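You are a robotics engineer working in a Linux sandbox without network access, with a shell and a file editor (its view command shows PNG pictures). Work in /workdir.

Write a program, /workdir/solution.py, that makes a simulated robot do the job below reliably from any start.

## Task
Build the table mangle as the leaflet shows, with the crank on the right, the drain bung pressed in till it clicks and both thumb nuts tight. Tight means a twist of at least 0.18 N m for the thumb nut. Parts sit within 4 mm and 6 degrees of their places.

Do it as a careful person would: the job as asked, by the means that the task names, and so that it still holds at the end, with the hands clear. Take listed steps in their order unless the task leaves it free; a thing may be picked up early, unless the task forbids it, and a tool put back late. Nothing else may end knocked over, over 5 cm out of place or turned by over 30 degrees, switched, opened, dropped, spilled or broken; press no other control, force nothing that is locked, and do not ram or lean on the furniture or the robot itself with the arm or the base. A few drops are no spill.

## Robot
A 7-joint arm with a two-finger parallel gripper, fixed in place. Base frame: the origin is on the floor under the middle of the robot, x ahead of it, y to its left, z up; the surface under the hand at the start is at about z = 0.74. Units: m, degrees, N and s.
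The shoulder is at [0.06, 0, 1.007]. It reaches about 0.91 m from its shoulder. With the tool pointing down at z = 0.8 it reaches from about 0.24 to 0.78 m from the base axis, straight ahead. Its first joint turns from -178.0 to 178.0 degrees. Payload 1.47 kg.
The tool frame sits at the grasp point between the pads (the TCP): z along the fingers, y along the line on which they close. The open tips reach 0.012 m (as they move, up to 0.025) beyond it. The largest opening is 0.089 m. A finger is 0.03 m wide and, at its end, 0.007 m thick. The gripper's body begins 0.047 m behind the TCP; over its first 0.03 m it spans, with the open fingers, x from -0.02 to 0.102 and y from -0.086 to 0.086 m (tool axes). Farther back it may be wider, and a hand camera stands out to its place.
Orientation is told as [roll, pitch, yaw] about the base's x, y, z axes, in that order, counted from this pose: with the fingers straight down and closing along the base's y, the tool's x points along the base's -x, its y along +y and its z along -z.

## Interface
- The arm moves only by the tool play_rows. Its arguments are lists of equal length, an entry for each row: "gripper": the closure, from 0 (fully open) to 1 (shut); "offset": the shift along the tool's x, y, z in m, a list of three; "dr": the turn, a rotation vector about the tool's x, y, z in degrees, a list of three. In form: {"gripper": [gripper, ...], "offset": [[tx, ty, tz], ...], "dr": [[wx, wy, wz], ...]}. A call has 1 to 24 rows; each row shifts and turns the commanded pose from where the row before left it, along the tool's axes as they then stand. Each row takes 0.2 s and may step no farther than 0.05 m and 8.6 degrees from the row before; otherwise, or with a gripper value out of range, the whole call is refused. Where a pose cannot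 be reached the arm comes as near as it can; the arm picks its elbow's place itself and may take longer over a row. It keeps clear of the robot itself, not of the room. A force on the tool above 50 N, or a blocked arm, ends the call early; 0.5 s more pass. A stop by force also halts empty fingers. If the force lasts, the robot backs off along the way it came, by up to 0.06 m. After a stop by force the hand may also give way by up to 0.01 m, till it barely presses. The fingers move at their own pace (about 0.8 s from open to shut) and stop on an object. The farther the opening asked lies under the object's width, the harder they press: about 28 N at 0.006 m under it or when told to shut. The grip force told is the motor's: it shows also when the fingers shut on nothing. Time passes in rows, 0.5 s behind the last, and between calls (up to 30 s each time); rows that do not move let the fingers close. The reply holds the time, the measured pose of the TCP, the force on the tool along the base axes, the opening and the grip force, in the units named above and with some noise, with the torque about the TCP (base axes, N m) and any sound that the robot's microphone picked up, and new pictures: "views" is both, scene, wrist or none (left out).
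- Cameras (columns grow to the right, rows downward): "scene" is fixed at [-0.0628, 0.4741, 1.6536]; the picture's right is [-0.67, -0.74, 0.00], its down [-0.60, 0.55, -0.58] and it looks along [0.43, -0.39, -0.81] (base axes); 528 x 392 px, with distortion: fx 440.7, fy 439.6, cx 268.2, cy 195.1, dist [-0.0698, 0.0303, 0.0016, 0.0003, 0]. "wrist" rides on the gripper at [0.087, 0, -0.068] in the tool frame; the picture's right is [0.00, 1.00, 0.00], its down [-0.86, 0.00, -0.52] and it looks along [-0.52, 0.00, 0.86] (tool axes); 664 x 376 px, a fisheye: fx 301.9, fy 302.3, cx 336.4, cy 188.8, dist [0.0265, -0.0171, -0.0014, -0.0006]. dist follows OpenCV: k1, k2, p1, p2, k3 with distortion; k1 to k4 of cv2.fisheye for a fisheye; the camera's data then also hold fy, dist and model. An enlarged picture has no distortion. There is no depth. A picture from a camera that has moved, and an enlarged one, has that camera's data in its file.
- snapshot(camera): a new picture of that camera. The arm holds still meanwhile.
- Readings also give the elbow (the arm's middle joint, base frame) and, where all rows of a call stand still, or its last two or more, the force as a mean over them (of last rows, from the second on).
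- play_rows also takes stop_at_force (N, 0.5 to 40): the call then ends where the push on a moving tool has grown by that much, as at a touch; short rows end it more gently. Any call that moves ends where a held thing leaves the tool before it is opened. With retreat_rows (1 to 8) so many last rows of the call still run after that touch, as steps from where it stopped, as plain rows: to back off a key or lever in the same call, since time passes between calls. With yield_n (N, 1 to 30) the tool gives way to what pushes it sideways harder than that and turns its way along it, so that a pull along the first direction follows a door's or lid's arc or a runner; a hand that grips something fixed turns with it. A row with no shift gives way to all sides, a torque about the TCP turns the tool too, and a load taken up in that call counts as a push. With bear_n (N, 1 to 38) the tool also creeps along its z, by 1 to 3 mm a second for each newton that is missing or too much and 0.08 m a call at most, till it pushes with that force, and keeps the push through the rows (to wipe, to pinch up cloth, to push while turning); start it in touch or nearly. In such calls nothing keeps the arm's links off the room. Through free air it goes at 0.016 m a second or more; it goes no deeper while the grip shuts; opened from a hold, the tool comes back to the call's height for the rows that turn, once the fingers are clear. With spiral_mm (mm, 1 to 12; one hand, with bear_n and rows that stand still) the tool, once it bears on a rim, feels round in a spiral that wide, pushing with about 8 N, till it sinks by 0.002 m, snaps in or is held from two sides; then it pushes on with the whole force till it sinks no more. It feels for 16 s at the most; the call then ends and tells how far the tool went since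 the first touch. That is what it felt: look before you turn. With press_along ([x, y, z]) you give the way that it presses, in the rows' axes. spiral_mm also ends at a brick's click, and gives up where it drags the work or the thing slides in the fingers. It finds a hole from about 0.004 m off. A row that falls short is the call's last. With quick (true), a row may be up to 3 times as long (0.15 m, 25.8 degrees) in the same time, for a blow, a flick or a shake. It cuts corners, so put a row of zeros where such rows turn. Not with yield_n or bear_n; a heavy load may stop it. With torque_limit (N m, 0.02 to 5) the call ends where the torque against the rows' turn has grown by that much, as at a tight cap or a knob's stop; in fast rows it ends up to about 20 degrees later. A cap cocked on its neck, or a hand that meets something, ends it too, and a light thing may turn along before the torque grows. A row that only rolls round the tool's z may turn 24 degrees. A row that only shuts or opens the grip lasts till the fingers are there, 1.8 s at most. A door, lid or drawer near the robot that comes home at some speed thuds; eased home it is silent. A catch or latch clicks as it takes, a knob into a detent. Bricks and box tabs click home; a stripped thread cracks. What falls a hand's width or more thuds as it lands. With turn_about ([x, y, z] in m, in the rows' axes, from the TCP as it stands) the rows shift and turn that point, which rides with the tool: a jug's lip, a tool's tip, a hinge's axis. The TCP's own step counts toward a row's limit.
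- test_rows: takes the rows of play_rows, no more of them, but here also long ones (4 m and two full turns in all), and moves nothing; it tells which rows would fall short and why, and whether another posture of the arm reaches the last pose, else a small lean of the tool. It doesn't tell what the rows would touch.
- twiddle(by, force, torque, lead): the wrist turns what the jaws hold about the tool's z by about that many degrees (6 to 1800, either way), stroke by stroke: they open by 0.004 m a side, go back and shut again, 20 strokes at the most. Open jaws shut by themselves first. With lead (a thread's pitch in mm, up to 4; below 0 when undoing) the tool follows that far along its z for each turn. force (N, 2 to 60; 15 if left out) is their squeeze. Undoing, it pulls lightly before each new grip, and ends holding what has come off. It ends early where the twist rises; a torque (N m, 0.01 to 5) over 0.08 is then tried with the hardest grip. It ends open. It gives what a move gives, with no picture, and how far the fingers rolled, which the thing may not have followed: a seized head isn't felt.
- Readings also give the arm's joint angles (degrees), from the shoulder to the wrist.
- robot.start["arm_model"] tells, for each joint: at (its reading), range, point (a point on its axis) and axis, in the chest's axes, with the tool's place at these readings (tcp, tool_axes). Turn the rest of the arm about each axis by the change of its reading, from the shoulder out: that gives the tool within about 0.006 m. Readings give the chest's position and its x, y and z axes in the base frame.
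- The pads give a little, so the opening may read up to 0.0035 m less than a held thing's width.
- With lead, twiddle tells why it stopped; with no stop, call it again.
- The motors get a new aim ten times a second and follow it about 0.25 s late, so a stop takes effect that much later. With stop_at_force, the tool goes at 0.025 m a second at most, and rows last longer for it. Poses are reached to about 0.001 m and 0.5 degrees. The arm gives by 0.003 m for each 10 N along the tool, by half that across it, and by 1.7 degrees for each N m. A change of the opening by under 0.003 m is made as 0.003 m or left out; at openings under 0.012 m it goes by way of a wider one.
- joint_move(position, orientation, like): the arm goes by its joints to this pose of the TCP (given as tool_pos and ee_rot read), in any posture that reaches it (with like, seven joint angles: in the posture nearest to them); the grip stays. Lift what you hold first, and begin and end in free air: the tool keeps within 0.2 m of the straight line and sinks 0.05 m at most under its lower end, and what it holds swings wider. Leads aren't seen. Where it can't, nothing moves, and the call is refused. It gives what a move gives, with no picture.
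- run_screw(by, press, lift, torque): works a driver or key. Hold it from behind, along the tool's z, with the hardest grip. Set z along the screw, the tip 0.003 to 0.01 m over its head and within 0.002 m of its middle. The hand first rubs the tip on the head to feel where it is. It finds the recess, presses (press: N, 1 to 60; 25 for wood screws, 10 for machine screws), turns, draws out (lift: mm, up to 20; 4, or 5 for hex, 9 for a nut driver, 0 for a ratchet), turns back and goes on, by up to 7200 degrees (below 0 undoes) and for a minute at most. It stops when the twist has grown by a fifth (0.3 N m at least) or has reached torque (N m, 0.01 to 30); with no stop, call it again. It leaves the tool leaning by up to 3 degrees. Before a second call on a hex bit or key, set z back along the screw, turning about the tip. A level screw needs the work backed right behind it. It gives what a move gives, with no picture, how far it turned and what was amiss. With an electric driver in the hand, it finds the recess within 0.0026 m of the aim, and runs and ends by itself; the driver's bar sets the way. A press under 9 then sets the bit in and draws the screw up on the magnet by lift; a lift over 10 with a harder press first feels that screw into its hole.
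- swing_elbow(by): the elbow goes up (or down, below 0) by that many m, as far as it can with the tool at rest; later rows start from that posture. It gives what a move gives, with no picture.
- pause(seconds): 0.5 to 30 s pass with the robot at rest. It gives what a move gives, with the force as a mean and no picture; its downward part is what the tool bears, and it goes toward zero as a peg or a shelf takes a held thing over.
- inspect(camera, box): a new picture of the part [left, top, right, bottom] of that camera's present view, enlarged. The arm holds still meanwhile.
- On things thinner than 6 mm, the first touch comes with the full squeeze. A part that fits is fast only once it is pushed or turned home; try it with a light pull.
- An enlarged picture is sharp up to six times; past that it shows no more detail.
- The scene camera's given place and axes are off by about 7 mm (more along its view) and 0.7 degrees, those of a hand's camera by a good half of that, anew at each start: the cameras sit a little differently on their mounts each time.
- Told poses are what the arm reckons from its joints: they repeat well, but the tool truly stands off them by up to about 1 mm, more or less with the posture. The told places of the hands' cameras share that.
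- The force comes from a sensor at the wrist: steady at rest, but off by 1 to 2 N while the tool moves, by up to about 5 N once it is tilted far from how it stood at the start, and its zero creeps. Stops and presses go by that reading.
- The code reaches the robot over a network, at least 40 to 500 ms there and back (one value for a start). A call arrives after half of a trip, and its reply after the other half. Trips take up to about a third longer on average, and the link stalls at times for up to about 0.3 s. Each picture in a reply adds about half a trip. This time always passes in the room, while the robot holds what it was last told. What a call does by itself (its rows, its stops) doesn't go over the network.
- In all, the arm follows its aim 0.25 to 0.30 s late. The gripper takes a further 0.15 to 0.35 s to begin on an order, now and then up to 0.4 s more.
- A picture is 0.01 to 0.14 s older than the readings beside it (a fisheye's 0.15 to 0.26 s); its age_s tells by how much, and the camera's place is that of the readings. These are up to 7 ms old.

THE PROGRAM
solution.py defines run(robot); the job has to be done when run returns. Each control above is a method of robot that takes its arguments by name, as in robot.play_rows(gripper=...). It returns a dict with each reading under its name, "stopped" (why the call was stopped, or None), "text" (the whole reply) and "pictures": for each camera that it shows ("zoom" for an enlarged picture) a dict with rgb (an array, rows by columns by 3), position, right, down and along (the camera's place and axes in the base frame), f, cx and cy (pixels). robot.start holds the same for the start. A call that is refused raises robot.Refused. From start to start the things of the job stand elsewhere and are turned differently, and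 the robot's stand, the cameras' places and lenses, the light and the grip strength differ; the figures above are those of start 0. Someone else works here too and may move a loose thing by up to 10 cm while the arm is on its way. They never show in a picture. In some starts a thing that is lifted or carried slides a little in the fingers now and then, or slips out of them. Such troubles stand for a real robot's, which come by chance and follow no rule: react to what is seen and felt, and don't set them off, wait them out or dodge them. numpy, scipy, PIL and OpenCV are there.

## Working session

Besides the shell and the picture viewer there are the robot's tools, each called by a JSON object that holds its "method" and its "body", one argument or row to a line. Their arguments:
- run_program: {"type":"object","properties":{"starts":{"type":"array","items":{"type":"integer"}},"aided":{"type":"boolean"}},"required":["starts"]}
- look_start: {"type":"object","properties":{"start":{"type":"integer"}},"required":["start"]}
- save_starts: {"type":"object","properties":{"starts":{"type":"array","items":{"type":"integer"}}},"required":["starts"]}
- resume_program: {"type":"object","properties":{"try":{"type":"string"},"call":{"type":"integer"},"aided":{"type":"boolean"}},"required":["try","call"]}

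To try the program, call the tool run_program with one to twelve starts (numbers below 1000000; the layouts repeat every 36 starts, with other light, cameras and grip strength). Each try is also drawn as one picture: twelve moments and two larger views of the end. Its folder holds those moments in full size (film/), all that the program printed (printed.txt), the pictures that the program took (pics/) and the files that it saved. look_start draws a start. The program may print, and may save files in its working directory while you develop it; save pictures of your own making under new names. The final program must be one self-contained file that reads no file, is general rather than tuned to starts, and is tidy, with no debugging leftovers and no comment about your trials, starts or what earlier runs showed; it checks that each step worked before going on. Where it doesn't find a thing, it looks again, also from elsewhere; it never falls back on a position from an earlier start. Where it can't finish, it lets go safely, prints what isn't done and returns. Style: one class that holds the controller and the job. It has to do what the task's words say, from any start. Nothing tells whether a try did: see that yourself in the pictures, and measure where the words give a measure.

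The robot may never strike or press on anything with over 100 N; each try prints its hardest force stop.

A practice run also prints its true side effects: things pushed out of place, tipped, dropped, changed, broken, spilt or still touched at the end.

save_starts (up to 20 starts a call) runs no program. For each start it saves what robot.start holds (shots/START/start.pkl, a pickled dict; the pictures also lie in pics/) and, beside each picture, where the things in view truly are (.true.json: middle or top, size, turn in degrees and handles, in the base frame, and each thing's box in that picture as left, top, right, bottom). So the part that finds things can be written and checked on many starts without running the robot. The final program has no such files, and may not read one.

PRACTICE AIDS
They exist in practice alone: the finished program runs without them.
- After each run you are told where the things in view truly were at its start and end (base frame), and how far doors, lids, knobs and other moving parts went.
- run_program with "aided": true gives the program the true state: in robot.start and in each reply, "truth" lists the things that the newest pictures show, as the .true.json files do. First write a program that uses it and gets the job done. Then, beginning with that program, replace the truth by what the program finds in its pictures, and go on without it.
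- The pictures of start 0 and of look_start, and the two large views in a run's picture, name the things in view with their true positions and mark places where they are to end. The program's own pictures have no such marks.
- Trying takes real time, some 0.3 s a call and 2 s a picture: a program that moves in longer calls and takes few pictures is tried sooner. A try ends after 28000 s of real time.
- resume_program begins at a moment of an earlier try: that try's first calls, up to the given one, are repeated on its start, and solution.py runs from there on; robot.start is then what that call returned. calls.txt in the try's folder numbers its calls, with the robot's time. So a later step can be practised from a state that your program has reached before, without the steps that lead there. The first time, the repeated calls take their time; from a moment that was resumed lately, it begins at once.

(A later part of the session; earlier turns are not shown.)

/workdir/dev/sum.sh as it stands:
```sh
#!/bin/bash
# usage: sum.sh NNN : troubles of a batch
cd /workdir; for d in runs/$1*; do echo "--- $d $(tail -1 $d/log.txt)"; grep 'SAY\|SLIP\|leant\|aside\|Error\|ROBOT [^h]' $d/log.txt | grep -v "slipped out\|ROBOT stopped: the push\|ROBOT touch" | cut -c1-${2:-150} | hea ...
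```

```bash
cd /workdir; dev/sum.sh 029
```

```text
--- runs/029_start22     7 mem 339 cpu 1
    3 SAY Stopped: it found no way there; nothing moved. Not done: the drip pan, the drain bung, the left bearing, the right bearing, the crank roller
    7 SAY Trouble while withdrawing: it found no way there; nothing moved. pic 0 call 5
--- runs/029_start23  1141 mem 339 cpu 102
   59 SAY Trouble: the pan is not where it was. pic 11 call 24
  123   move aside [-5.9 -110.3 7.9 | 120.2 14.0 -120.2] -> [351.1 14.5 8.5 | 36.5 84.5 -36.5] grip [-20.8 -0.0 9.5 | -118.1 -0.0 -135.8] 0.5s
  438    ROBOT stopped in row 13: the held thing left the tool; the commanded pose is now the measured one [-50.7 106.2 113.0 | 105.8 145.3 0.6] [40.1
  438   SLIP block after 4.3 s, 311 mm [-50.4 106.3 74.5 | 0.1 -0.5 17.9] call 223
  552   move aside [26.1 109.3 13.7 | 25.5 87.3 -25.5] -> [46.1 121.4 12.5 | -120.6 13.3 120.6] grip [-20.5 -0.0 16.5 | -0.0 90.0 0.0] 1.7s
  582   move aside [46.1 121.4 12.5 | -120.6 13.3 120.6] -> [360.0 5.0 0.0 | 0.0 -0.0 127.4] grip [-19.1 0.0 30.6 | 159.7 -0.0 83.1] 1.1s
  746    ROBOT stopped in row 5: the held thing left the tool; the commanded pose is now the measured one [-187.0 120.5 91.9 | -0.0 -179.9 -0.6] [131.
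  746   SLIP bar after 2.8 s, 125 mm [-187.6 120.6 75.1 | 0.3 -0.6 180.0] call 372
  797 SAY Trouble: the bar is not where it was. pic 92 call 395
  870   SLIP nut after 5.0 s, 448 mm [-114.8 111.6 95.0 | -0.2 -0.1 74.9] call 435
  978 SAY Trouble: the nut does not go in. pic 118 call 500
 1065 SAY Trouble: the hand has no room to take the nut. pic 125 call 548
 1075 SAY Trouble: the hand has no room to take the nut. pic 126 call 553
 1085 SAY Trouble: the hand has no room to take the nut. pic 127 call 558
--- runs/029_start24     6 mem 339 cpu 1
    3 SAY Stopped: it found no way there; nothing moved. Not done: the drip pan, the drain bung, the left bearing, the right bearing, the crank roller
    6 SAY Trouble while withdrawing: it found no way there; nothing moved. pic 0 call 5
--- runs/029_start25   742 mem 339 cpu 47
  105   move aside [-129.5 -129.7 8.1 | -49.3 79.9 49.3] -> [-77.0 125.8 8.5 | 125.6 3.7 -125.6] grip [-21.0 0.0 13.0 | 0.0 90.0 -0.0] 0.6s
  186 SAY Trouble: the bung is not in its place. pic 22 call 96
  253 SAY Trouble: the fingers met something at the bung. pic 33 call 128
  337 SAY Trouble: the bung is not in its place. pic 46 call 173
  417 SAY Trouble: the bung is not in its place. pic 59 call 216
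  504 SAY Trouble: the bung is not in its place. pic 72 call 262
  591 SAY Trouble: the bung is not in its place. pic 85 call 308
  658 SAY Trouble: the fingers met something at the bung. pic 96 call 340
  737 SAY Trouble: the bung is not in its place. pic 109 call 382
  737 SAY Stopped: a step went wrong too often. Not done: the drain bung, the left bearing, the right bearing, the crank roller, the plain roller, the
--- runs/029_start26     8 mem 339 cpu 1
    4 SAY Stopped: it found no way there; nothing moved. Not done: the drip pan, the drain bung, the left bearing, the right bearing, the crank roller
    8 SAY Trouble while withdrawing: it found no way there; nothing moved. pic 0 call 5
--- runs/029_start27     6 mem 339 cpu 1
    3 SAY Stopped: it found no way there; nothing moved. Not done: the drip pan, the drain bung, the left bearing, the right bearing, the crank roller
    6 SAY Trouble while withdrawing: it found no way there; nothing moved. pic 0 call 5
--- runs/029_start29     6 mem 339 cpu 1
    3 SAY Stopped: it found no way there; nothing moved. Not done: the drip pan, the drain bung, the left bearing, the right bearing, the crank roller
    6 SAY Trouble while withdrawing: it found no way there; nothing moved. pic 0 call 5
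--- runs/029_start4   851 mem 339 cpu 44
  114   move aside [-139.5 -136.9 8.1 | -106.1 35.4 106.1] -> [-77.0 125.7 8.5 | 125.7 3.4 -125.7] grip [-21.0 0.0 13.0 | 127.3 -0.0 127.3] 0.6s
  572 SAY Trouble: the fingers met something at the spring. pic 55 call 284
  845 SAY The mangle is built. pic 86 call 428
```

```bash
cd /workdir; wc -l src/*; ls runs | tail -20
```

```text
  173 src/a_geometry.py
  201 src/b_models.py
  258 src/c_vision.py
  116 src/d_arm.py
  748 src/e_class.py
  218 src/f_job.py
    5 src/z_run.py
 1719 total
022_start2
022_start4
023_start0
023_start21
023_start22
023_start4
024_start0
025_start0
026_start0
027_start0
027_start4
028_start0
029_start22
029_start23
029_start24
029_start25
029_start26
029_start27
029_start29
029_start4
```

```bash
cd /workdir; cat src/e_class.py
```

```text
# ---------------------------------------------------------------- the controller and the job

SECOND_TRIES = ((0, 0), (0, 0), (0, 1), (0, -1), (1.5, 0), (-1.5, 0))
NUT_TWIST = 0.27
CARRY_HEIGHT = 55.0
TRIES = 8


class MangleBuilder:
    """The controller and the job. A step that goes wrong raises RuntimeError and is tried again."""

    def __init__(self, robot):
        self.robot = robot
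        self.heard = ""
        self.read(robot.start)
        self.aim = self.tool
        self.opening = FULL_OPENING
        self.wide = view_of(robot.start["pictures"]["wrist"])
        self.camera = inv(self.tool) @ self.wide.pose
        self.hand = model_of(hand_solids(), 3)
        self.forearm = model_of(forearm_solids(), 8)
        self.frame_model = model_of(frame_solids(), 2)
        self.neighbours = model_of(neighbour_solids(), 6)
        self.crank = model_of(crank_solids(), 1.5)
        self.crank_room = model_of(crank_room_solids(), 6)
        self.kinds = kit()
        self.frame = None
        self.parts = []
        self.stands = []
        self.rails = []
        self.misses = []
        self.snags = []
        self.held = None

    # ------------------------------------------------------------ moving

    def read(self, reply):
        self.reply = reply
        self.tool = shift(*np.array(reply["tool_pos"]) * 1000)
        self.tool[:3, :3] = Rotation.from_euler("xyz", reply["ee_rot"], degrees=True).as_matrix()
        self.tool = self.tool @ spin("y", 180)
        self.heard += str(reply.get("heard", ""))
        self.gap = reply["finger_gap"] * 1000
        self.force = np.array(reply.get("mean force", reply["ft_force"]))

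    def play(self, *poses, pace=45.0, still=0, **options):
        """Goes straight through the poses, pace mm a row; gives why it was stopped, if it was."""
        rows = []
        for pose in poses:
            change = inv(self.aim) @ pose
            turn = turn_of(change)
            count = int(np.ceil(max(norm(change[:3, 3]) / pace, norm(turn) / 8, 0.1)))
            rows += [(twist(-turn * k / count)[:3, :3] @ change[:3, 3] / count / 1000, turn / count)
                     for k in range(count)]
            self.aim = pose
        rows += [(np.zeros(3), np.zeros(3))] * still
        for first in range(0, len(rows), 24):
            batch = rows[first:first + 24]
            self.read(self.robot.play_rows(gripper=[1 - self.opening / FULL_OPENING] * len(batch),
                                           offset=[row[0].tolist() for row in batch],
                                           dr=[row[1].tolist() for row in batch], **options))
            if self.reply["stopped"]:
                self.aim = self.tool
                return self.reply["stopped"]
        return None

    def move(self, *poses, pace=45.0, still=0):
        """A move through free air, which has to arrive."""
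        stopped = self.play(*poses, pace=pace, still=still)
        self.check_load()
        miss = inv(self.aim) @ self.tool
        if stopped or norm(miss[:3, 3]) > 6 or norm(turn_of(miss)) > 3:
            self.aim = self.tool
            raise RuntimeError(stopped or "the arm fell short")

    def bodies(self, tool, gap=None):
        """The hand and what it holds, at a tool pose."""
        gap = self.gap if gap is None else gap
        load = [(self.held.kind.model, tool @ self.held.in_hand)] if self.held else []
        return [(self.hand, tool), (fingers_model(round(max(gap, 0))), tool), *load]

    def things(self, *but):
        """The frame and the parts whose places are known."""
        return [(self.frame_model, self.frame)] + [
            (part.kind.model, part.pose) for part in self.parts
            if part is not self.held and not any(part is other for other in but)]

    def obstacles(self, *but):
        return [*self.things(*but), (self.neighbours, self.frame), *self.rails]

    def lifted(self, tool, floor, margin):
        """The tool pose raised till the hand and its load are over the floor height and clear of things."""
        low = lowest_point(self.bodies(tool)) - BOARD_HEIGHT
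        obstacles, height = self.obstacles(), max(low, floor)
        while height < 225 and clearance(self.bodies(within_reach(shift(z=height - low) @ tool)),
                                         obstacles, margin) < margin:
            height += 20
        return shift(z=height - low) @ tool

    def travel(self, goal, still=0, margin=20.0):
        """Crosses to the goal no higher than it has to, leaving and arriving straight up and down."""
        self.aim = start = self.tool
        turn = norm(turn_of(inv(start) @ goal))
        floor, spacing = (CARRY_HEIGHT, 30) if self.held else (100, 40)
        if norm(goal[:2, 3] - start[:2, 3]) < 40 and turn < 30:
            floor, margin = 0, min(clearance(self.bodies(end), self.obstacles(), margin) for end in (start, goal)) - 2
        level = blend(start, goal, 2 + int(max(norm(goal[:3, 3] - start[:3, 3]) / spacing, turn / 7.5)))
        lifts = np.array([self.lifted(pose, floor, margin)[2, 3] - pose[2, 3] for pose in level])
        heights = np.array([pose[2, 3] for pose in level])
        needed = np.maximum(heights, maximum_filter1d((heights + lifts) * (lifts > 0), 3))
        arch = np.minimum(np.maximum.accumulate(needed), np.maximum.accumulate(needed[::-1])[::-1])
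        way = [within_reach(shift(z=rise) @ pose) for rise, pose in zip(arch - heights, level)]
        self.move(*way, goal, pace=49, still=still)

    def bring(self, goal, margin=20.0):
        """Carries the held part to the goal. Rather than over the work, it goes low round its back."""
        model = self.held.kind.model
        here, there = (apply(inv(self.frame) @ tool @ self.held.in_hand, model.middle) for tool in (self.tool, goal))
        side, back = np.sign(here[0]), 100 + 0.4 * self.gap
        if abs(here[0]) > 125 and side * there[0] < 50:
            stops = [side * (140 + model.radius)] * int(here[1] < 90) + [1.4 * there[0]]
            for x in stops:
                stop = shift(*self.frame[:3, :3] @ ((x, back, 0) - there)) @ goal
                self.travel(within_reach(self.lifted(stop, CARRY_HEIGHT, 20)))
        self.travel(goal, 3, margin)

    def settle(self, goal, tolerance=0.6):
        """Brings the measured pose onto the goal. Each try comes in anew, which frees the joints' friction."""
        self.move(goal, pace=20, still=2)
        aside = shift(*2 * unit(np.cross(UP, goal[:3, 3])) + 2 * UP)
        for _ in range(4):
            miss = inv(self.tool) @ goal
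            if norm(goal[:2, 3] - self.tool[:2, 3]) < tolerance and norm(miss[:3, 3]) < 1 and norm(turn_of(miss)) < 0.3:
                return
            aim = self.aim @ shift(*0.7 * miss[:3, 3]) @ twist(0.7 * turn_of(miss))
            self.move(aside @ aim, aside @ aim, aim, still=2)

    def sink(self, depth, force=5.0, pace=4.0, up=UP):
        """Goes straight down till it has gone the depth or meets the force; gives the depth left."""
        start = self.tool[:3, 3]
        stopped = self.play(shift(*-depth * up) @ self.aim, pace=pace, stop_at_force=force)
        self.check_load()
        return depth - (start - self.tool[:3, 3]) @ up if stopped else 0.0

    def rise(self, height, up=UP):
        self.move(within_reach(shift(*height * up) @ self.aim), pace=15)

    def set_opening(self, opening):
        self.opening = float(np.clip(opening, 0, FULL_OPENING))
        self.play(self.aim)
        self.play(still=2)

    def check_load(self):
        """Notes a part that has left the fingers."""
        if self.held and self.gap < self.held.width - 4:
            part, self.held = self.held, None
            part.pose = self.tool @ part.in_hand
            self.lose(part)
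            raise RuntimeError(f"the {part.kind.name} slipped out of the fingers")

    def get_ready(self, azimuth):
        """Brings the arm into its plain elbow-up posture, high over the table and well before the shelf."""
        place = apply(spin("z", azimuth), READY_PLACE)
        raised = within_reach(shift(z=max(0, place[2] - self.tool[2, 3])) @ self.tool)
        self.play(raised, shift(*place - raised[:3, 3]) @ raised)
        self.read(self.robot.joint_move(position=(place / 1000).tolist(), orientation=[0, 0, wrap(azimuth + 180)],
                                        like=[azimuth, *READY_JOINTS[1:]]))
        self.aim = self.tool

    # ------------------------------------------------------------ looking

    def picture(self, point, radius):
        """An enlarged picture from the hand's camera of what is within the radius of the point."""
        local = apply(inv(self.tool @ self.camera), point)
        half = np.clip(self.wide.focal[0] * np.arctan(radius / norm(local)), 120, self.wide.size[1] / 2 - 1)
        spot = np.clip(pixels(self.wide, local), half, self.wide.size - half)
        box = [int(edge) for edge in (*(spot - half), *(spot + half))]
        view = view_of(self.robot.inspect(camera="wrist", box=box)["pictures"]["zoom"])
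        view.pose = self.tool @ self.camera
        view.fingers = [(fingers_model(round(max(self.gap, 0))), self.tool)]
        return view

    def look(self, point, turn=0.0, lean=-10.0, distance=330.0, radius=240.0, insist=False):
        """Looks at a point from above, the camera turned by about that much from the far side."""
        choices = []
        for less, more, farther in product((1,) if insist else (1, 0.75, 0.5), range(-30, 31, 10), (0, 40, 80)):
            hand = hand_at(bearing_of(point) + turn * less, lean + more)
            tool = shift(*point - apply(hand, CAMERA_PLACE + (distance + farther) * CAMERA_AXIS)) @ hand
            choices.append((60 * strain(tool) ** 4 + abs(more) + 40 * (1 - less) + farther / 3, tool))
        for _, tool in sorted(choices, key=lambda choice: choice[0]):
            if clearance(self.bodies(tool), self.obstacles(), 25) >= 25:
                self.travel(tool, still=3)
                return self.picture(point, radius)
        raise RuntimeError("there is no room to look from")

    def spot_frame(self, view):
        """The frame's rough pose, its back away from the robot, from one wide picture."""
        spots = np.array(list(product(range(200, 900, 15), range(-600, 601, 15), [BOARD_HEIGHT + 13])))
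        red = paint_at(view, "red", project(view, spots)[None], 3)[0]
        guesses = []
        for _ in range(3):
            spot = spots[red.argmax()]
            red[norm(spots - spot, axis=1) < 80] = 0
            for turn in (-30, 0, 30):
                pose = shift(*spot[:2], BOARD_HEIGHT) @ spin("z", bearing_of(spot) - 90 + turn)
                guesses.append(search(self.frame_model, pose, [view], (50, 50, 0, 0, 0, 20), paint="red", rounds=6))
        return max(guesses, key=lambda guess: guess[1])[0]

    def find_frame(self, scene):
        """Finds the frame and, from several sides of it, the hand camera's mounting error.

        Gives the views, or nothing if they do not bear out what the scene picture suggested.
        """
        self.frame = self.spot_frame(view_of(scene))
        self.get_ready(bearing_of(self.frame[:3, 3]))
        views = []
        for x, turn, lean in ((0, 0, -20), (-30, 85, 0), (-120, 0, 0), (120, 0, 0), (30, -85, 0)):
            views.append(self.look(apply(self.frame, [x, 0, 70]), turn, lean, 340))
            spread = (45, 45, 0, 0, 0, 5) if len(views) == 1 else (10, 10, 0, 0, 0, 2)
            self.frame, _ = search(self.frame_model, self.frame, views, spread, paint="red", rounds=6)
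        found = fit(self.frame_model, self.frame, views, (10, 10, 0.5, 0, 0, 3),
                    reaches=(16, 12, 9, 7, 5, 4, 3, 3), mount_doubt=(4, 4, 8, 0.7, 0.7, 0.7))
        if found.support < 0.4:
            return None
        self.frame, self.camera = found.pose, inv(self.tool) @ views[-1].pose
        return views

    def survey(self):
        """Finds the frame and the parts; if the frame does not show, the arm makes way for a new picture."""
        scene = self.robot.start["pictures"]["scene"]
        for azimuth in (-70, 70, 0):
            views = self.find_frame(scene)
            if views:
                self.find_parts(views)
                self.stands = [(part.kind.model, part.pose) for part in self.parts if not part.kind.small]
                self.rails = [(model_of(rail_solids(), 2), shift(*(part.pose - self.frame)[:2, 3]) @ self.frame)
                              for part in self.loose(self.kinds["guard"])]
                return
            self.get_ready(azimuth)
            scene = self.robot.snapshot(camera="scene")["pictures"]["scene"]
        raise RuntimeError("the frame was not found")

    # ------------------------------------------------------------ keeping track of the parts

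    def forget(self, part):
        self.parts = [other for other in self.parts if other is not part]

    def lose(self, part):
        """Forgets a part that may have fallen, but for where to start looking."""
        self.forget(part)
        part.kind.lost_at = apply(part.pose, part.kind.model.middle)

    def missing(self, kind):
        return kind.count - sum(part.kind is kind for part in self.parts)

    def match(self, kind, spot, turn, views, fallen):
        """The best way to lay a kind of part over what the views show round a spot.

        A part that has fallen may lie any way up, and tilted too.
        """
        blockers = self.things()
        views = sorted(views, key=lambda view: norm(project(view, spot) / view.size - 0.5)
                       - unhidden(view, spot + block((-9, 9), (-9, 9), [0]), blockers).sum())[:3]
        rise, roll, pitch = kind.slack
        if kind.small:
            spread = (7, 7, 7 * fallen, 0, 0, 18)
        else:
            spread = (35, 20, 20, 25, 12, 8) if fallen else (35, 15, rise / 2, roll, pitch, 7)
        guesses = []
        for rest in kind.rests if fallen or kind.name == "bung" else kind.rests[:1]:
            period = kind.period if abs(rest[2, 2]) > 0.9 or not kind.small else 360
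            for more in range(0, period or 1, 30 if kind.small else 180):
                axes = spin("z", bearing_of(self.frame[:3, 0]) + turn + more)
                pose = shift(*spot) @ axes @ shift(*-apply(rest, kind.core)) @ rest
                if not fallen:
                    pose[2, 3] += apply(rest - kind.rests[0], kind.core)[2]
                guesses.append(search(kind.model, pose, views, spread, blockers, axes, kind.paint,
                                      rounds=3 if kind.small else 7))
        guesses = [pose for pose, _ in sorted(guesses, key=lambda guess: -guess[1])[:3 + 2 * fallen]]
        doubt = 2 if kind.small else 4
        finds = [self.sight(kind, pose, views, blockers, doubt, (3, 0, 0) if fallen and kind.small else kind.slack)
                 for pose in guesses]
        for pose in guesses if fallen else ():
            tilted = self.sight(kind, pose, views, blockers, 2 * doubt, (12, 50, 50) if kind.small else (12, 20, 8))
< truncated lines 286-466 >
...ard upright."""
        kind, spots = part.kind, self.free_spots(part)[:30]
        ways = [(grip.cost - 30 * grip.tips + self.best_way(part, [part.pose], grip).cost, grip)
                for grip in (moving_grips(kind, part.pose) if kind.small else ())]
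        for _, grip in sorted((way for way in ways if way[0] < np.inf), key=lambda way: way[0])[:4]:
            onward = [(twin @ other.pose, other) for other in grips for twin in twins(kind, np.eye(4))]
            onward = [(pose, other) for pose, other in onward if abs((grip.rest @ pose)[2, 1]) < 0.1
                      and lowest_point([(self.hand, grip.rest @ pose),
                                        (fingers_model(round(other.width)), grip.rest @ pose)]) > 1][:2]
            onward = onward or [(other.pose, other) for other in moving_grips(kind, grip.rest) if other.tips][:4]
            onward = onward or [(grip.pose, grip)]
            puts = [(effort(put @ grip.pose) + effort(put @ pose) + rank / 20, put, pose, other)
                    for rank, spot in enumerate(spots) for turn in range(0, 360, 20)
                    for put in [shift(*spot) @ spin("z", turn) @ grip.rest] for pose, other in onward]
            for cost, put, pose, other in sorted(puts, key=lambda put: put[0])[:300]:
                if (cost < 12 and self.room(put @ pose, (other.width, other.width + 16), part, put) > 4
                        and self.room(put @ grip.pose, (grip.width, grip.width + 12), part, put) > 4):
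                    return Record(part=part, grip=grip, take=part.pose, put=put)
        raise RuntimeError(f"the hand has no room to take the {kind.name}")

    # ------------------------------------------------------------ taking and putting

    def last_look(self, part, hover):
        """Goes to the hover pose and gives a picture of the part; from straight above if it is hidden from there."""
        model, eye = part.kind.model, (hover @ self.camera)[:3, 3]
        middle, skin = apply(part.pose, model.middle), apply(part.pose, model.skin)
        hidden = [hidden_by(other, apply(inv(pose), eye), apply(inv(pose), skin)) for other, pose in self.things(part)]
        view = None
        if np.any(hidden, axis=0).mean() > 0.4:
            view = self.look(middle, wrap(bearing_of(hover[:3, 0]) - bearing_of(middle)), -30, 200, model.radius + 14)
        self.travel(within_reach(hover), still=3)
        return view or self.picture(middle, model.radius + 14)

    def pick(self, plan):
        """Takes the planned part, after a last look at it from just above."""
        part, kind = plan.part, plan.part.kind
        self.opening = min(plan.grip.width + 2 * plan.grip.play, FULL_OPENING)
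        part.pose = plan.take
        view = self.last_look(part, hover_over(kind, part.pose, plan.grip, 35))
        found = self.sight(kind, part.pose, [view], self.things(part), 3)
        if found.merit < 0.25 or found.firm < 0.2:
            self.forget(part)
            raise RuntimeError(f"the {kind.name} is not where it was")
        if part.views:
            found = self.sight(kind, found.pose, [view, *part.views], self.things(part), 1.5)
        part.pose, part.views, part.home = found.pose, [], found.pose
        self.grasp(part, plan.grip)

    def grasp(self, part, grip):
        """Lowers the open fingers round a part, shuts them and lifts it."""
        goal = part.pose @ grip.pose
        up = way_out(goal)
        self.settle(hover_over(part.kind, part.pose, grip, 4), 0.4 if grip.play < 3 else 0.8)
        depth = (self.tool - goal)[:3, 3] @ up
        if self.sink(depth, up=up) > max(2, 0.25 * depth):
            self.snags.append(self.tool)
            self.rise(depth + 16, up)
            self.lose(part)
            raise RuntimeError(f"the fingers met something at the {part.kind.name}")
        self.set_opening(grip.width - 8)
        if not -4 < self.gap - grip.width < 2.5:
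            self.set_opening(grip.width + 2 * grip.play)
            self.rise(depth + 16, up)
            self.lose(part)
            raise RuntimeError(f"the fingers missed the {part.kind.name}")
        part.width, part.in_hand = self.gap, inv(self.tool) @ part.pose
        part.in_hand = self.squared(part, grip)
        self.held = part
        self.rise(30, unit(up + UP))

    def squared(self, part, grip):
        """The part's pose in the hand once the pads have centred and squared it."""
        across = (part.in_hand @ grip.pose)[:3, 1]
        pivot = shift(*apply(part.in_hand @ grip.pose, [0, 0, tip_reach(grip.width)]))
        pose = nudged(part.in_hand, pivot, [0, 0, 0, *swing(across, np.array([0.0, 1, 0]))])
        return shift(y=-pivot[1, 3]) @ pose

    def check_hold(self, view):
        """Measures where the held part sits in the hand; it may have slid down or swung."""
        part, kind = self.held, self.held.kind
        pose, blockers = self.tool @ part.in_hand, self.things()
        axes = shift(*apply(self.tool, [0, 0, tip_reach(self.gap) - 6])) @ spin("z", bearing_of(self.tool[:3, 1]) - 90)
        found = fit(kind.model, pose, [view], (0.05, 0.5, 1, 0.1, 0.1, 0.2), blockers, axes, (10, 7, 5, 4, 3))
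        swings = 0 if kind.name == "spring" else 12 if kind.small else 7
        slid, _ = search(kind.model, pose, [view], (0, 0.5, 10, 0, swings, 0), blockers, axes, kind.paint, rounds=7)
        slid = fit(kind.model, slid, [view], (0.3, 0.5, 1.5, 0.3, swings / 4, 0.3), blockers, axes)
        self.slid = slid, found
        if slid.support > found.support + 0.15:
            found = slid
        if found.support > 0.35:
            part.in_hand = inv(self.tool) @ found.pose
        return found

    def check_frame(self, view):
        """Measures the frame anew; it stands loose on the board."""
        blockers = [(part.kind.model, self.tool @ part.in_hand if part is self.held else part.pose)
                    for part in self.parts]
        found = fit(self.frame_model, self.frame, [view], (1, 1, 0.4, 0, 0, 0.1), blockers, self.frame,
                    reaches=(9, 7, 5, 4, 3))
        if found.support > 0.45 and found.count > 80:
            for part in self.parts:
                if part.placed:
                    part.pose = found.pose @ inv(self.frame) @ part.pose
            self.frame = found.pose
        return found

    def let_go(self, opening, rise):
        if self.held:
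            self.held.pose = self.tool @ self.held.in_hand
        self.held = None
        self.set_opening(opening)
        self.rise(rise)

    def set_down(self, pose):
        """Sets the held part down gently at a pose on the board."""
        part = self.held
        self.travel(shift(z=25) @ pose @ inv(part.in_hand), still=3)
        self.check_hold(self.picture(apply(self.tool @ part.in_hand, part.kind.model.middle),
                                     part.kind.model.radius + 14))
        self.settle(shift(z=14) @ pose @ inv(part.in_hand))
        self.sink(21, force=4, pace=2)
        self.let_go(self.gap + 8, 45)
        part.pose = pose

    def move_aside(self, part, grips=()):
        plan = self.plan_move(part, grips)
        self.pick(plan)
        self.set_down(plan.put)

    def plan_tilt(self, guard, seat):
        """A way to get at a fallen guard's faces with a slanting hand, whose fingers tilt it as they shut."""
        lying = guard.pose
        for tilt, pose in product((16, -16, 32, -32), (lying, lying @ shift(z=60) @ spin("y", 180))):
            guard.pose = pose @ spin("x", tilt)
            if guard.pose[2, 2] > 0.45 and clearance([(guard.kind.model, guard.pose)], self.obstacles(guard), 1) > -2:
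                play = 60 * np.sin(np.radians(abs(tilt))) + 2.5
                plan = self.plan([guard], [seat], [grip_of((x, 0, 37), 0, 0, 5, play, abs(x)) for x in (0, 30, -30)])
                if plan:
                    return plan
        guard.pose = lying
        return None

    def plan_lay(self, guard, seat):
        """A way to take a lying guard by its edges."""
        grips = []
        for x, heading, lean in product((0, 30, -30, 55, -55), (0, 180), (0, 10, -10)):
            grips.append(grip_of((x, 0, abs(lean) / 4 - 1.2), heading, lean, 60, 4, abs(x) / 10))
            grips[-1].pose = shift(z=30) @ spin("x", 90) @ grips[-1].pose
        return self.plan([guard], [seat], grips)

    def raise_guard(self, guard):
        """Stands a fallen guard up in the open; one that lies flat first goes on the rails, its edge jutting out."""
        rails = inv(self.frame) @ self.rails[0][1]
        plan = self.plan_tilt(guard, rails @ shift(y=-55))
        if plan:
            guard.pose, guard.home = plan.take, self.frame @ plan.seat
            self.opening = plan.grip.width + 2 * plan.grip.play
            self.travel(hover_over(guard.kind, guard.pose, plan.grip, 25))
            self.grasp(guard, plan.grip)
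        else:
            plan = self.plan_lay(guard, rails @ shift(0, 24, RAIL_TOP + 2.5) @ spin("x", 90))
            if not plan:
                self.lose(guard)
                raise RuntimeError("the hand has no room to take the guard")
            self.pick(plan)
        self.set_down(self.frame @ plan.seat)
        guard.fallen = True

    def loose(self, kind):
        return [part for part in self.parts if part.kind is kind and not part.placed]

    def fetch(self, kind, seats, grips, most_lift):
        """Finds a loose part of the kind and takes it in a grip that suits one of the seats."""
        for _ in range(8):
            if self.missing(kind):
                self.find_parts()
            if not self.loose(kind):
                raise RuntimeError(f"the {kind.name} was not found")
            count = len(self.parts)
            for part in self.loose(kind):
                if part.fallen:
                    self.examine(part)
            if len(self.parts) == count:
                middles = [apply(part.pose, kind.model.middle) for part in self.loose(kind)]
                self.review(self.look(np.mean(middles, axis=0)))
            if len(self.parts) < count:
                self.find_parts(sweeps=2)
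                continue
            if kind.flip is not None:
                self.tell_ends(self.loose(kind)[0])
            plan = self.plan(self.loose(kind), seats, grips, most_lift)
            if plan:
                self.pick(plan)
                return plan
            if kind.name == "guard" and self.rails:
                self.raise_guard(self.loose(kind)[0])
            else:
                self.move_aside(self.loose(kind)[0], grips)
        raise RuntimeError(f"the {kind.name} could not be taken")

    def line_up(self):
        """Measures the held part and the frame under it in one picture."""
        part = self.held
        view = self.picture(apply(self.tool @ part.in_hand, part.kind.model.middle) - 10 * UP,
                            part.kind.model.radius + 30)
        self.check_hold(view)
        self.check_frame(view)

    def insert(self, plan, entry, slack=1.5, force=6.0, margin=20.0):
        """Lowers the held part to its seat, which it first can touch from the entry height over it."""
        part = plan.part
        self.bring(within_reach(shift(z=entry + 14) @ self.frame @ plan.seat @ inv(part.in_hand)), margin)
        for aside in SECOND_TRIES:
            self.line_up()
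            goal = self.frame @ shift(*aside) @ plan.seat @ inv(part.in_hand)
            self.settle(shift(z=entry + 3) @ goal, 0.45)
            beyond = 0.0 if plan.lift else 2.0
            if self.sink(self.tool[2, 3] - goal[2, 3] - plan.lift + beyond, force) < beyond + slack:
                return
            self.move(shift(z=goal[2, 3] + entry + 14 - self.aim[2, 3]) @ self.aim, pace=10, still=3)
        raise RuntimeError(f"the {part.kind.name} does not go in")

    def release(self, plan, rise):
        """Leaves the held part at its seat and draws the hand up."""
        self.let_go(plan.grip.width + 2 * plan.grip.play, rise)
        plan.part.pose, plan.part.placed = self.frame @ plan.seat, True

    def seated(self, kind, seat):
        """The part of the kind that is taken to be at the seat, if there is one."""
        spot = apply(self.frame @ seat, kind.model.middle)
        return next((part for part in self.parts
                     if part.kind is kind and norm(apply(part.pose, kind.model.middle) - spot) < 12), None)

    def sight_seat(self, kind, seat):
        """Looks at a seat and measures a part of the kind there."""
        view = self.look(apply(self.frame @ seat, kind.model.middle), -85 * int(seat[0, 3] / POST_X), 5,
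                         220 + kind.model.radius, 45 + kind.model.radius)
        self.check_frame(view)
        blockers = self.things(self.seated(kind, seat))
        pose, score = search(kind.model, self.frame @ seat, [view], (2, 2, 0, 0, 0, 1), blockers, paint=kind.paint)
        found = fit(kind.model, pose, [view], (1, 1, 0.5, 0.5, 0.5, 0.5), blockers)
        found.off = norm(apply(found.pose, kind.model.middle) - apply(self.frame @ seat, kind.model.middle))
        found.merit = score * found.support
        if kind.name == "spring":
            found.merit = busyness(view, apply(self.frame @ seat, lathe(product(range(4, 21, 2), (2, 4, 6)), sides=12)))
        return found

    def check_seat(self, kind, seat):
        """Gives the part of the kind that is seen to sit at the seat, if one does."""
        found, part = self.sight_seat(kind, seat), self.seated(kind, seat)
        least_merit, most_off = {"pan": (0.4, 2.2), "spring": (0.45, 6), "nut": (0.18, 2.5)}.get(kind.name, (0.4, 3))
        if found.merit > least_merit and found.off < most_off:
            self.forget(part)
            kind.lost_at = None
            self.parts.append(Record(kind=kind, pose=found.pose if kind.name == "pan" else self.frame @ seat,
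                                     placed=True))
            return self.parts[-1]
        if part and part.placed:
            self.lose(part)
        return None

    def install(self, name, seat, grips, put, most_lift=0.0, aims=None):
        """Gets a part of that name onto its seat by means of put, unless it is seen there already.

        aims are the poses that the hand has to be able to hold it in, if not the seat itself.
        """
        kind = self.kinds[name]
        part = (self.missing(kind) or self.seated(kind, seat)) and self.check_seat(kind, seat)
        if not part:
            put(self.fetch(kind, aims or [seat], grips, most_lift))
            part = self.check_seat(kind, seat)
        if not part:
            raise RuntimeError(f"the {name} is not in its place")
        return part

    def clear_hand(self):
        """Puts back what the hand holds and straightens the arm over the table."""
        self.aim = self.tool
        if self.held:
            self.set_down(self.held.home)
        self.play(within_reach(shift(z=40) @ self.tool), pace=10)
        self.get_ready(bearing_of(self.frame[:3, 3]))
```

```bash
cd /workdir; sed -n 284,468p src/e_class.py
```

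```text
        for pose in guesses if fallen else ():
            tilted = self.sight(kind, pose, views, blockers, 2 * doubt, (12, 50, 50) if kind.small else (12, 20, 8))
            finds.append(self.sight(kind, tilted.pose, views, blockers, 2, (3, 6, 6 if kind.small else 2)))
            finds[-1].merit -= 0.06 * kind.small
        best = max(finds, key=lambda found: found.merit)
        best.pose = righted(kind, best.pose) if fallen else best.pose
        return best

    def sight(self, kind, pose, views, blockers, doubt, slack=None):
        """Measures a part that lies within about the doubt (mm) and the slack of a pose."""
        rise, roll, pitch = slack or kind.slack
        axes = spin("z", bearing_of(pose[:3, 0]))
        turn = np.degrees(0.8 * doubt / kind.model.radius)
        pose, score = search(kind.model, pose, views, (doubt, doubt, rise / 2, roll / 2, pitch / 2, turn),
                             blockers, axes, kind.paint, rounds=4)
        found = fit(kind.model, pose, views, (doubt, doubt, 0.4 + rise, min(roll, 8), min(pitch, 8), turn),
                    blockers, axes)
        found.merit = score * found.support
        return found

    def ground(self, beyond):
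        """A grid on the board, the frame's base and the pan, and with beyond also on the table round them."""
        x, y = np.meshgrid(np.arange(-399.0, 400 + 120 * beyond, 3), np.arange(-138.0, 187 + 60 * beyond, 3))
        pan = any(part.placed and part.kind.name == "pan" for part in self.parts)
        z = np.select([pan & (abs(x) < 86) & (abs(y) < 41), (abs(x) < 125) & (abs(y - 4) < 64), (x < 400) & (y < 187)],
                      [17, 13, 0], -9)
        return apply(self.frame, np.dstack([x, y, z]))

    def likely_spots(self, kind, views, fallen):
        """Where the views show the kind's paint. A fallen part may also lie up on something."""
        rest = kind.rests[2 if fallen and kind.name == "guard" else 0]
        grid = self.ground(fallen) + (apply(rest, kind.core)[2] + kind.slack[0] / 2) * UP
        count, things, spots = 10 if kind.small else 2, self.things(), []
        for height in range(0, 190, 20 if kind.small else 36) if fallen else (0,):
            for score, spot, turn in paint_spots(views, kind, rest, grid + height * UP, things, count):
                gap = min(distance_to(model, apply(inv(pose), [spot]), 200) for model, pose in things)
                if height == 0 or 2 < gap < kind.model.radius:
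                    spots.append((score + 0.1 * (height == 0), spot, turn))
        return [spot[1:] for spot in sorted(spots, key=lambda spot: -spot[0])[:count + 2 * fallen]]

    def take_stock(self, views, kinds, fallen=False):
        """Adds the missing parts of these kinds that the views show."""
        for kind in sorted(filter(self.missing, kinds), key=lambda kind: -kind.size.prod()):
            finds = []
            for spot, turn in self.likely_spots(kind, views, fallen):
                if sum(found.merit > 0.65 for found in finds) < self.missing(kind):
                    finds.append(self.match(kind, spot, turn, views, fallen))
            for found in sorted(finds, key=lambda found: -found.merit):
                free = clearance([(kind.model, found.pose)], self.things(), 1) > -2.5 - 2.5 * fallen
                misled = sum(other is kind and norm((pose - found.pose)[:3, 3]) < 15 for other, pose in self.misses)
                if found.merit > 0.42 + 0.05 * misled and free and self.missing(kind):
                    self.parts.append(Record(kind=kind, pose=found.pose, placed=False, fallen=fallen, views=[]))

    def look_round(self, point, distance, radius):
        return [self.look(point, turn, lean, distance, radius) for turn, lean in ((85, 0), (0, -25), (-85, 0))]

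    def find_parts(self, views=(), sweeps=6):
        """Looks where parts were lost and then over the board, from side after side, till none is missing."""
        kinds = list(self.kinds.values())
        for kind in filter(self.missing, kinds):
            if kind.lost_at is not None:
                spot = np.array([*kind.lost_at[:2], BOARD_HEIGHT + 60])
                views, kind.lost_at = [*self.look_round(spot, 330, 220), self.look(spot, 0, 20, 330, 220)], None
                self.review(views[1])
                self.take_stock(views, [kind], fallen=True)
        sides = ((0, -10), (70, -10), (-70, -10), (0, -35), (100, 5), (-100, 5))
        for sweep, (turn, lean) in enumerate(sides[:sweeps]):
            if not any(map(self.missing, kinds)):
                return
            for x in (-270, 0, 270):
                views = [*views[-7:], self.look(apply(self.frame, [x, 20, 10]), turn, lean)]
                self.review(views[-1])
            self.take_stock(views, kinds)
            if sweep:
                self.take_stock(views, kinds, fallen=True)

    def examine(self, part):
        """Looks closely at a fallen part from three sides to learn just how it lies."""
        kind = part.kind
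        middle = apply(part.pose, kind.core)
        views = self.look_round(middle, 200 + kind.model.radius, 30 + kind.model.radius)
        self.forget(part)
        found = self.match(kind, middle, bearing_of((inv(self.frame) @ part.pose)[:3, 0]), views, True)
        if found.merit < 0.35:
            self.misses.append((kind, part.pose))
        else:
            self.parts.append(Record(kind=kind, pose=found.pose, placed=False, fallen=False, views=views))

    def review(self, view):
        """Checks the loose parts that the view shows against it, and forgets those that are gone."""
        for part in [part for part in self.parts if not part.placed]:
            middle = apply(part.pose, part.kind.model.middle)
            if unhidden(view, middle + block((-12, 12), (-12, 12), [0]), self.things(part)).all():
                part.views = [] if part.kind.small else [*part.views[-2:], view]
                if self.sight(part.kind, part.pose, [view], self.things(part), 2).merit < 0.3:
                    self.misses.append((part.kind, part.pose))
                    self.forget(part)

    def tell_ends(self, part):
        """Looks at a part's side from near, and turns its pose end for end if its mark says so."""
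        kind = part.kind
        middle = apply(part.pose, kind.model.middle)
        turn = (bearing_of(part.pose[:3, 2]) - bearing_of(middle)) % 180 - 90 if abs(part.pose[2, 2]) < 0.7 else 0
        view = self.look(middle, turn, -10, 200 + kind.model.radius, kind.model.radius + 25, insist=True)
        blockers, guesses = self.things(part), []
        for pose in (part.pose, part.pose @ kind.flip):
            pose = self.sight(kind, pose, [view], blockers, 4).pose
            guesses.append((search(kind.mark, pose, [view], (1, 1, 0, 0, 0, 0), blockers)[1], pose))
        part.pose = max(guesses, key=lambda guess: guess[0])[1]

    # ------------------------------------------------------------ choosing grips

    def room(self, tool, gaps, part, pose):
        """The least gap round the hand, at these openings, on its way down to a part at a pose."""
        others = self.obstacles(part)
        models = [self.hand, *(fingers_model(round(min(gap, FULL_OPENING))) for gap in gaps)]
        floor = min(self.frame[2, 3] + 1, lowest_point([(part.kind.model, pose)]))
        if lowest_point([(model, tool) for model in models]) < floor + 1:
            return 0
        room = clearance([(self.hand, tool)], [(part.kind.model, pose)], 10)
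        room = clearance([(self.forearm, forearm_pose(tool))], others, room)
        for rise in (0, 15, 40, 80):
            room = clearance([(model, shift(*rise * way_out(tool)) @ tool) for model in models], others, room)
            if room < 0:
                break
        return room

    def snagged(self, tool):
        """How often the fingers have met something on their way down to about this tool pose."""
        return sum(norm((snag - tool)[:2, 3]) < 15 and tool[2, 3] < snag[2, 3] + 1
                   and abs(snag[:3, 1] @ tool[:3, 1]) > 0.9 for snag in self.snags)

    def best_way(self, part, poses, grip, most_lift=0.0, start=None):
        """Of these equal poses of a part, the one where the hand holds it with the least trouble.

        The part may stay up to most_lift above the pose if the hand has no room lower down.
        The more it has to turn from the start pose, the more it sweeps over on the way.
        """
        best, gaps = Record(cost=np.inf), (grip.width - 1, grip.width + 2 * grip.play)
        toils = [(effort(pose @ grip.pose), pose) for pose in poses]
        toils = [(toil + (0 if start is None else norm(turn_of(inv(start) @ pose)) * part.kind.model.radius / 3000), pose)
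                 for toil, pose in toils if toil < 12]
        for toil, pose in sorted(toils, key=lambda pair: pair[0]):
            if toil + 1.5 > best.cost:
                break
            for lift in np.linspace(most_lift, 0, 1 + int(3 * most_lift ** 0.4)):
                raised = shift(z=lift) @ pose
                room = self.room(raised @ grip.pose, gaps, part, raised)
                if room < min(2, 0.8 + most_lift / 40):
                    break
                cost = toil + 4 * lift / max(most_lift, 1) + 8 / room + 6 * self.snagged(raised @ grip.pose)
                if cost < best.cost:
                    best = Record(cost=cost, pose=pose, lift=lift)
        return best

    def plan(self, parts, seats, grips, most_lift=0.0):
        """The part, the grip and the ways to take it up and to put it on one of the seats that cost least."""
        best, kind = Record(cost=np.inf), parts[0].kind
        choices = [(part, twins(kind, part.pose)) for part in parts]
        if not kind.small:
            choices = [(part, [pose]) for part, poses in choices for pose in poses]
        for grip in sorted(grips, key=lambda grip: grip.cost):
            takes = [(self.best_way(part, poses, grip), part) for part, poses in choices if grip.cost < best.cost]
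            puts = [pose for seat in seats for pose in twins(kind, self.frame @ seat)
                    if abs((pose @ grip.pose)[2, 1]) < 0.3]
            for take, part in sorted(takes, key=lambda pair: pair[0].cost)[:1 if kind.small else 2]:
                if grip.cost + take.cost < best.cost:
                    put = self.best_way(part, puts, grip, most_lift, take.pose)
                    if grip.cost + take.cost + put.cost < best.cost:
                        best = Record(cost=grip.cost + take.cost + put.cost, part=part, grip=grip, take=take.pose,
                                      seat=inv(self.frame) @ put.pose, lift=put.lift)
        return best if np.isfinite(best.cost) else None

    def free_spots(self, part):
        """Spots of the board with room for a part, the handiest first."""
        middle, reach = apply(part.pose, part.kind.model.middle), part.kind.model.radius + 30
        spots = [spot for spot in apply(self.frame, block(range(-360, 361, 30), range(-115, 151, 30), [0]))
                 if all(distance_to(model, apply(inv(pose), [spot + 5 * UP]), reach) >= reach
                        for model, pose in [*self.obstacles(part), *self.stands, (self.crank_room, self.frame)])]
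        return sorted(spots, key=lambda spot: norm(spot - middle) + abs(norm(spot[:2]) - 480))

    def plan_move(self, part, grips):
        """A way to put a part where one of the grips can take it, or one that tips it toward upright."""
        kind, spots = part.kind, self.free_spots(part)[:30]
        ways = [(grip.cost - 30 * grip.tips + self.best_way(part, [part.pose], grip).cost, grip)
```

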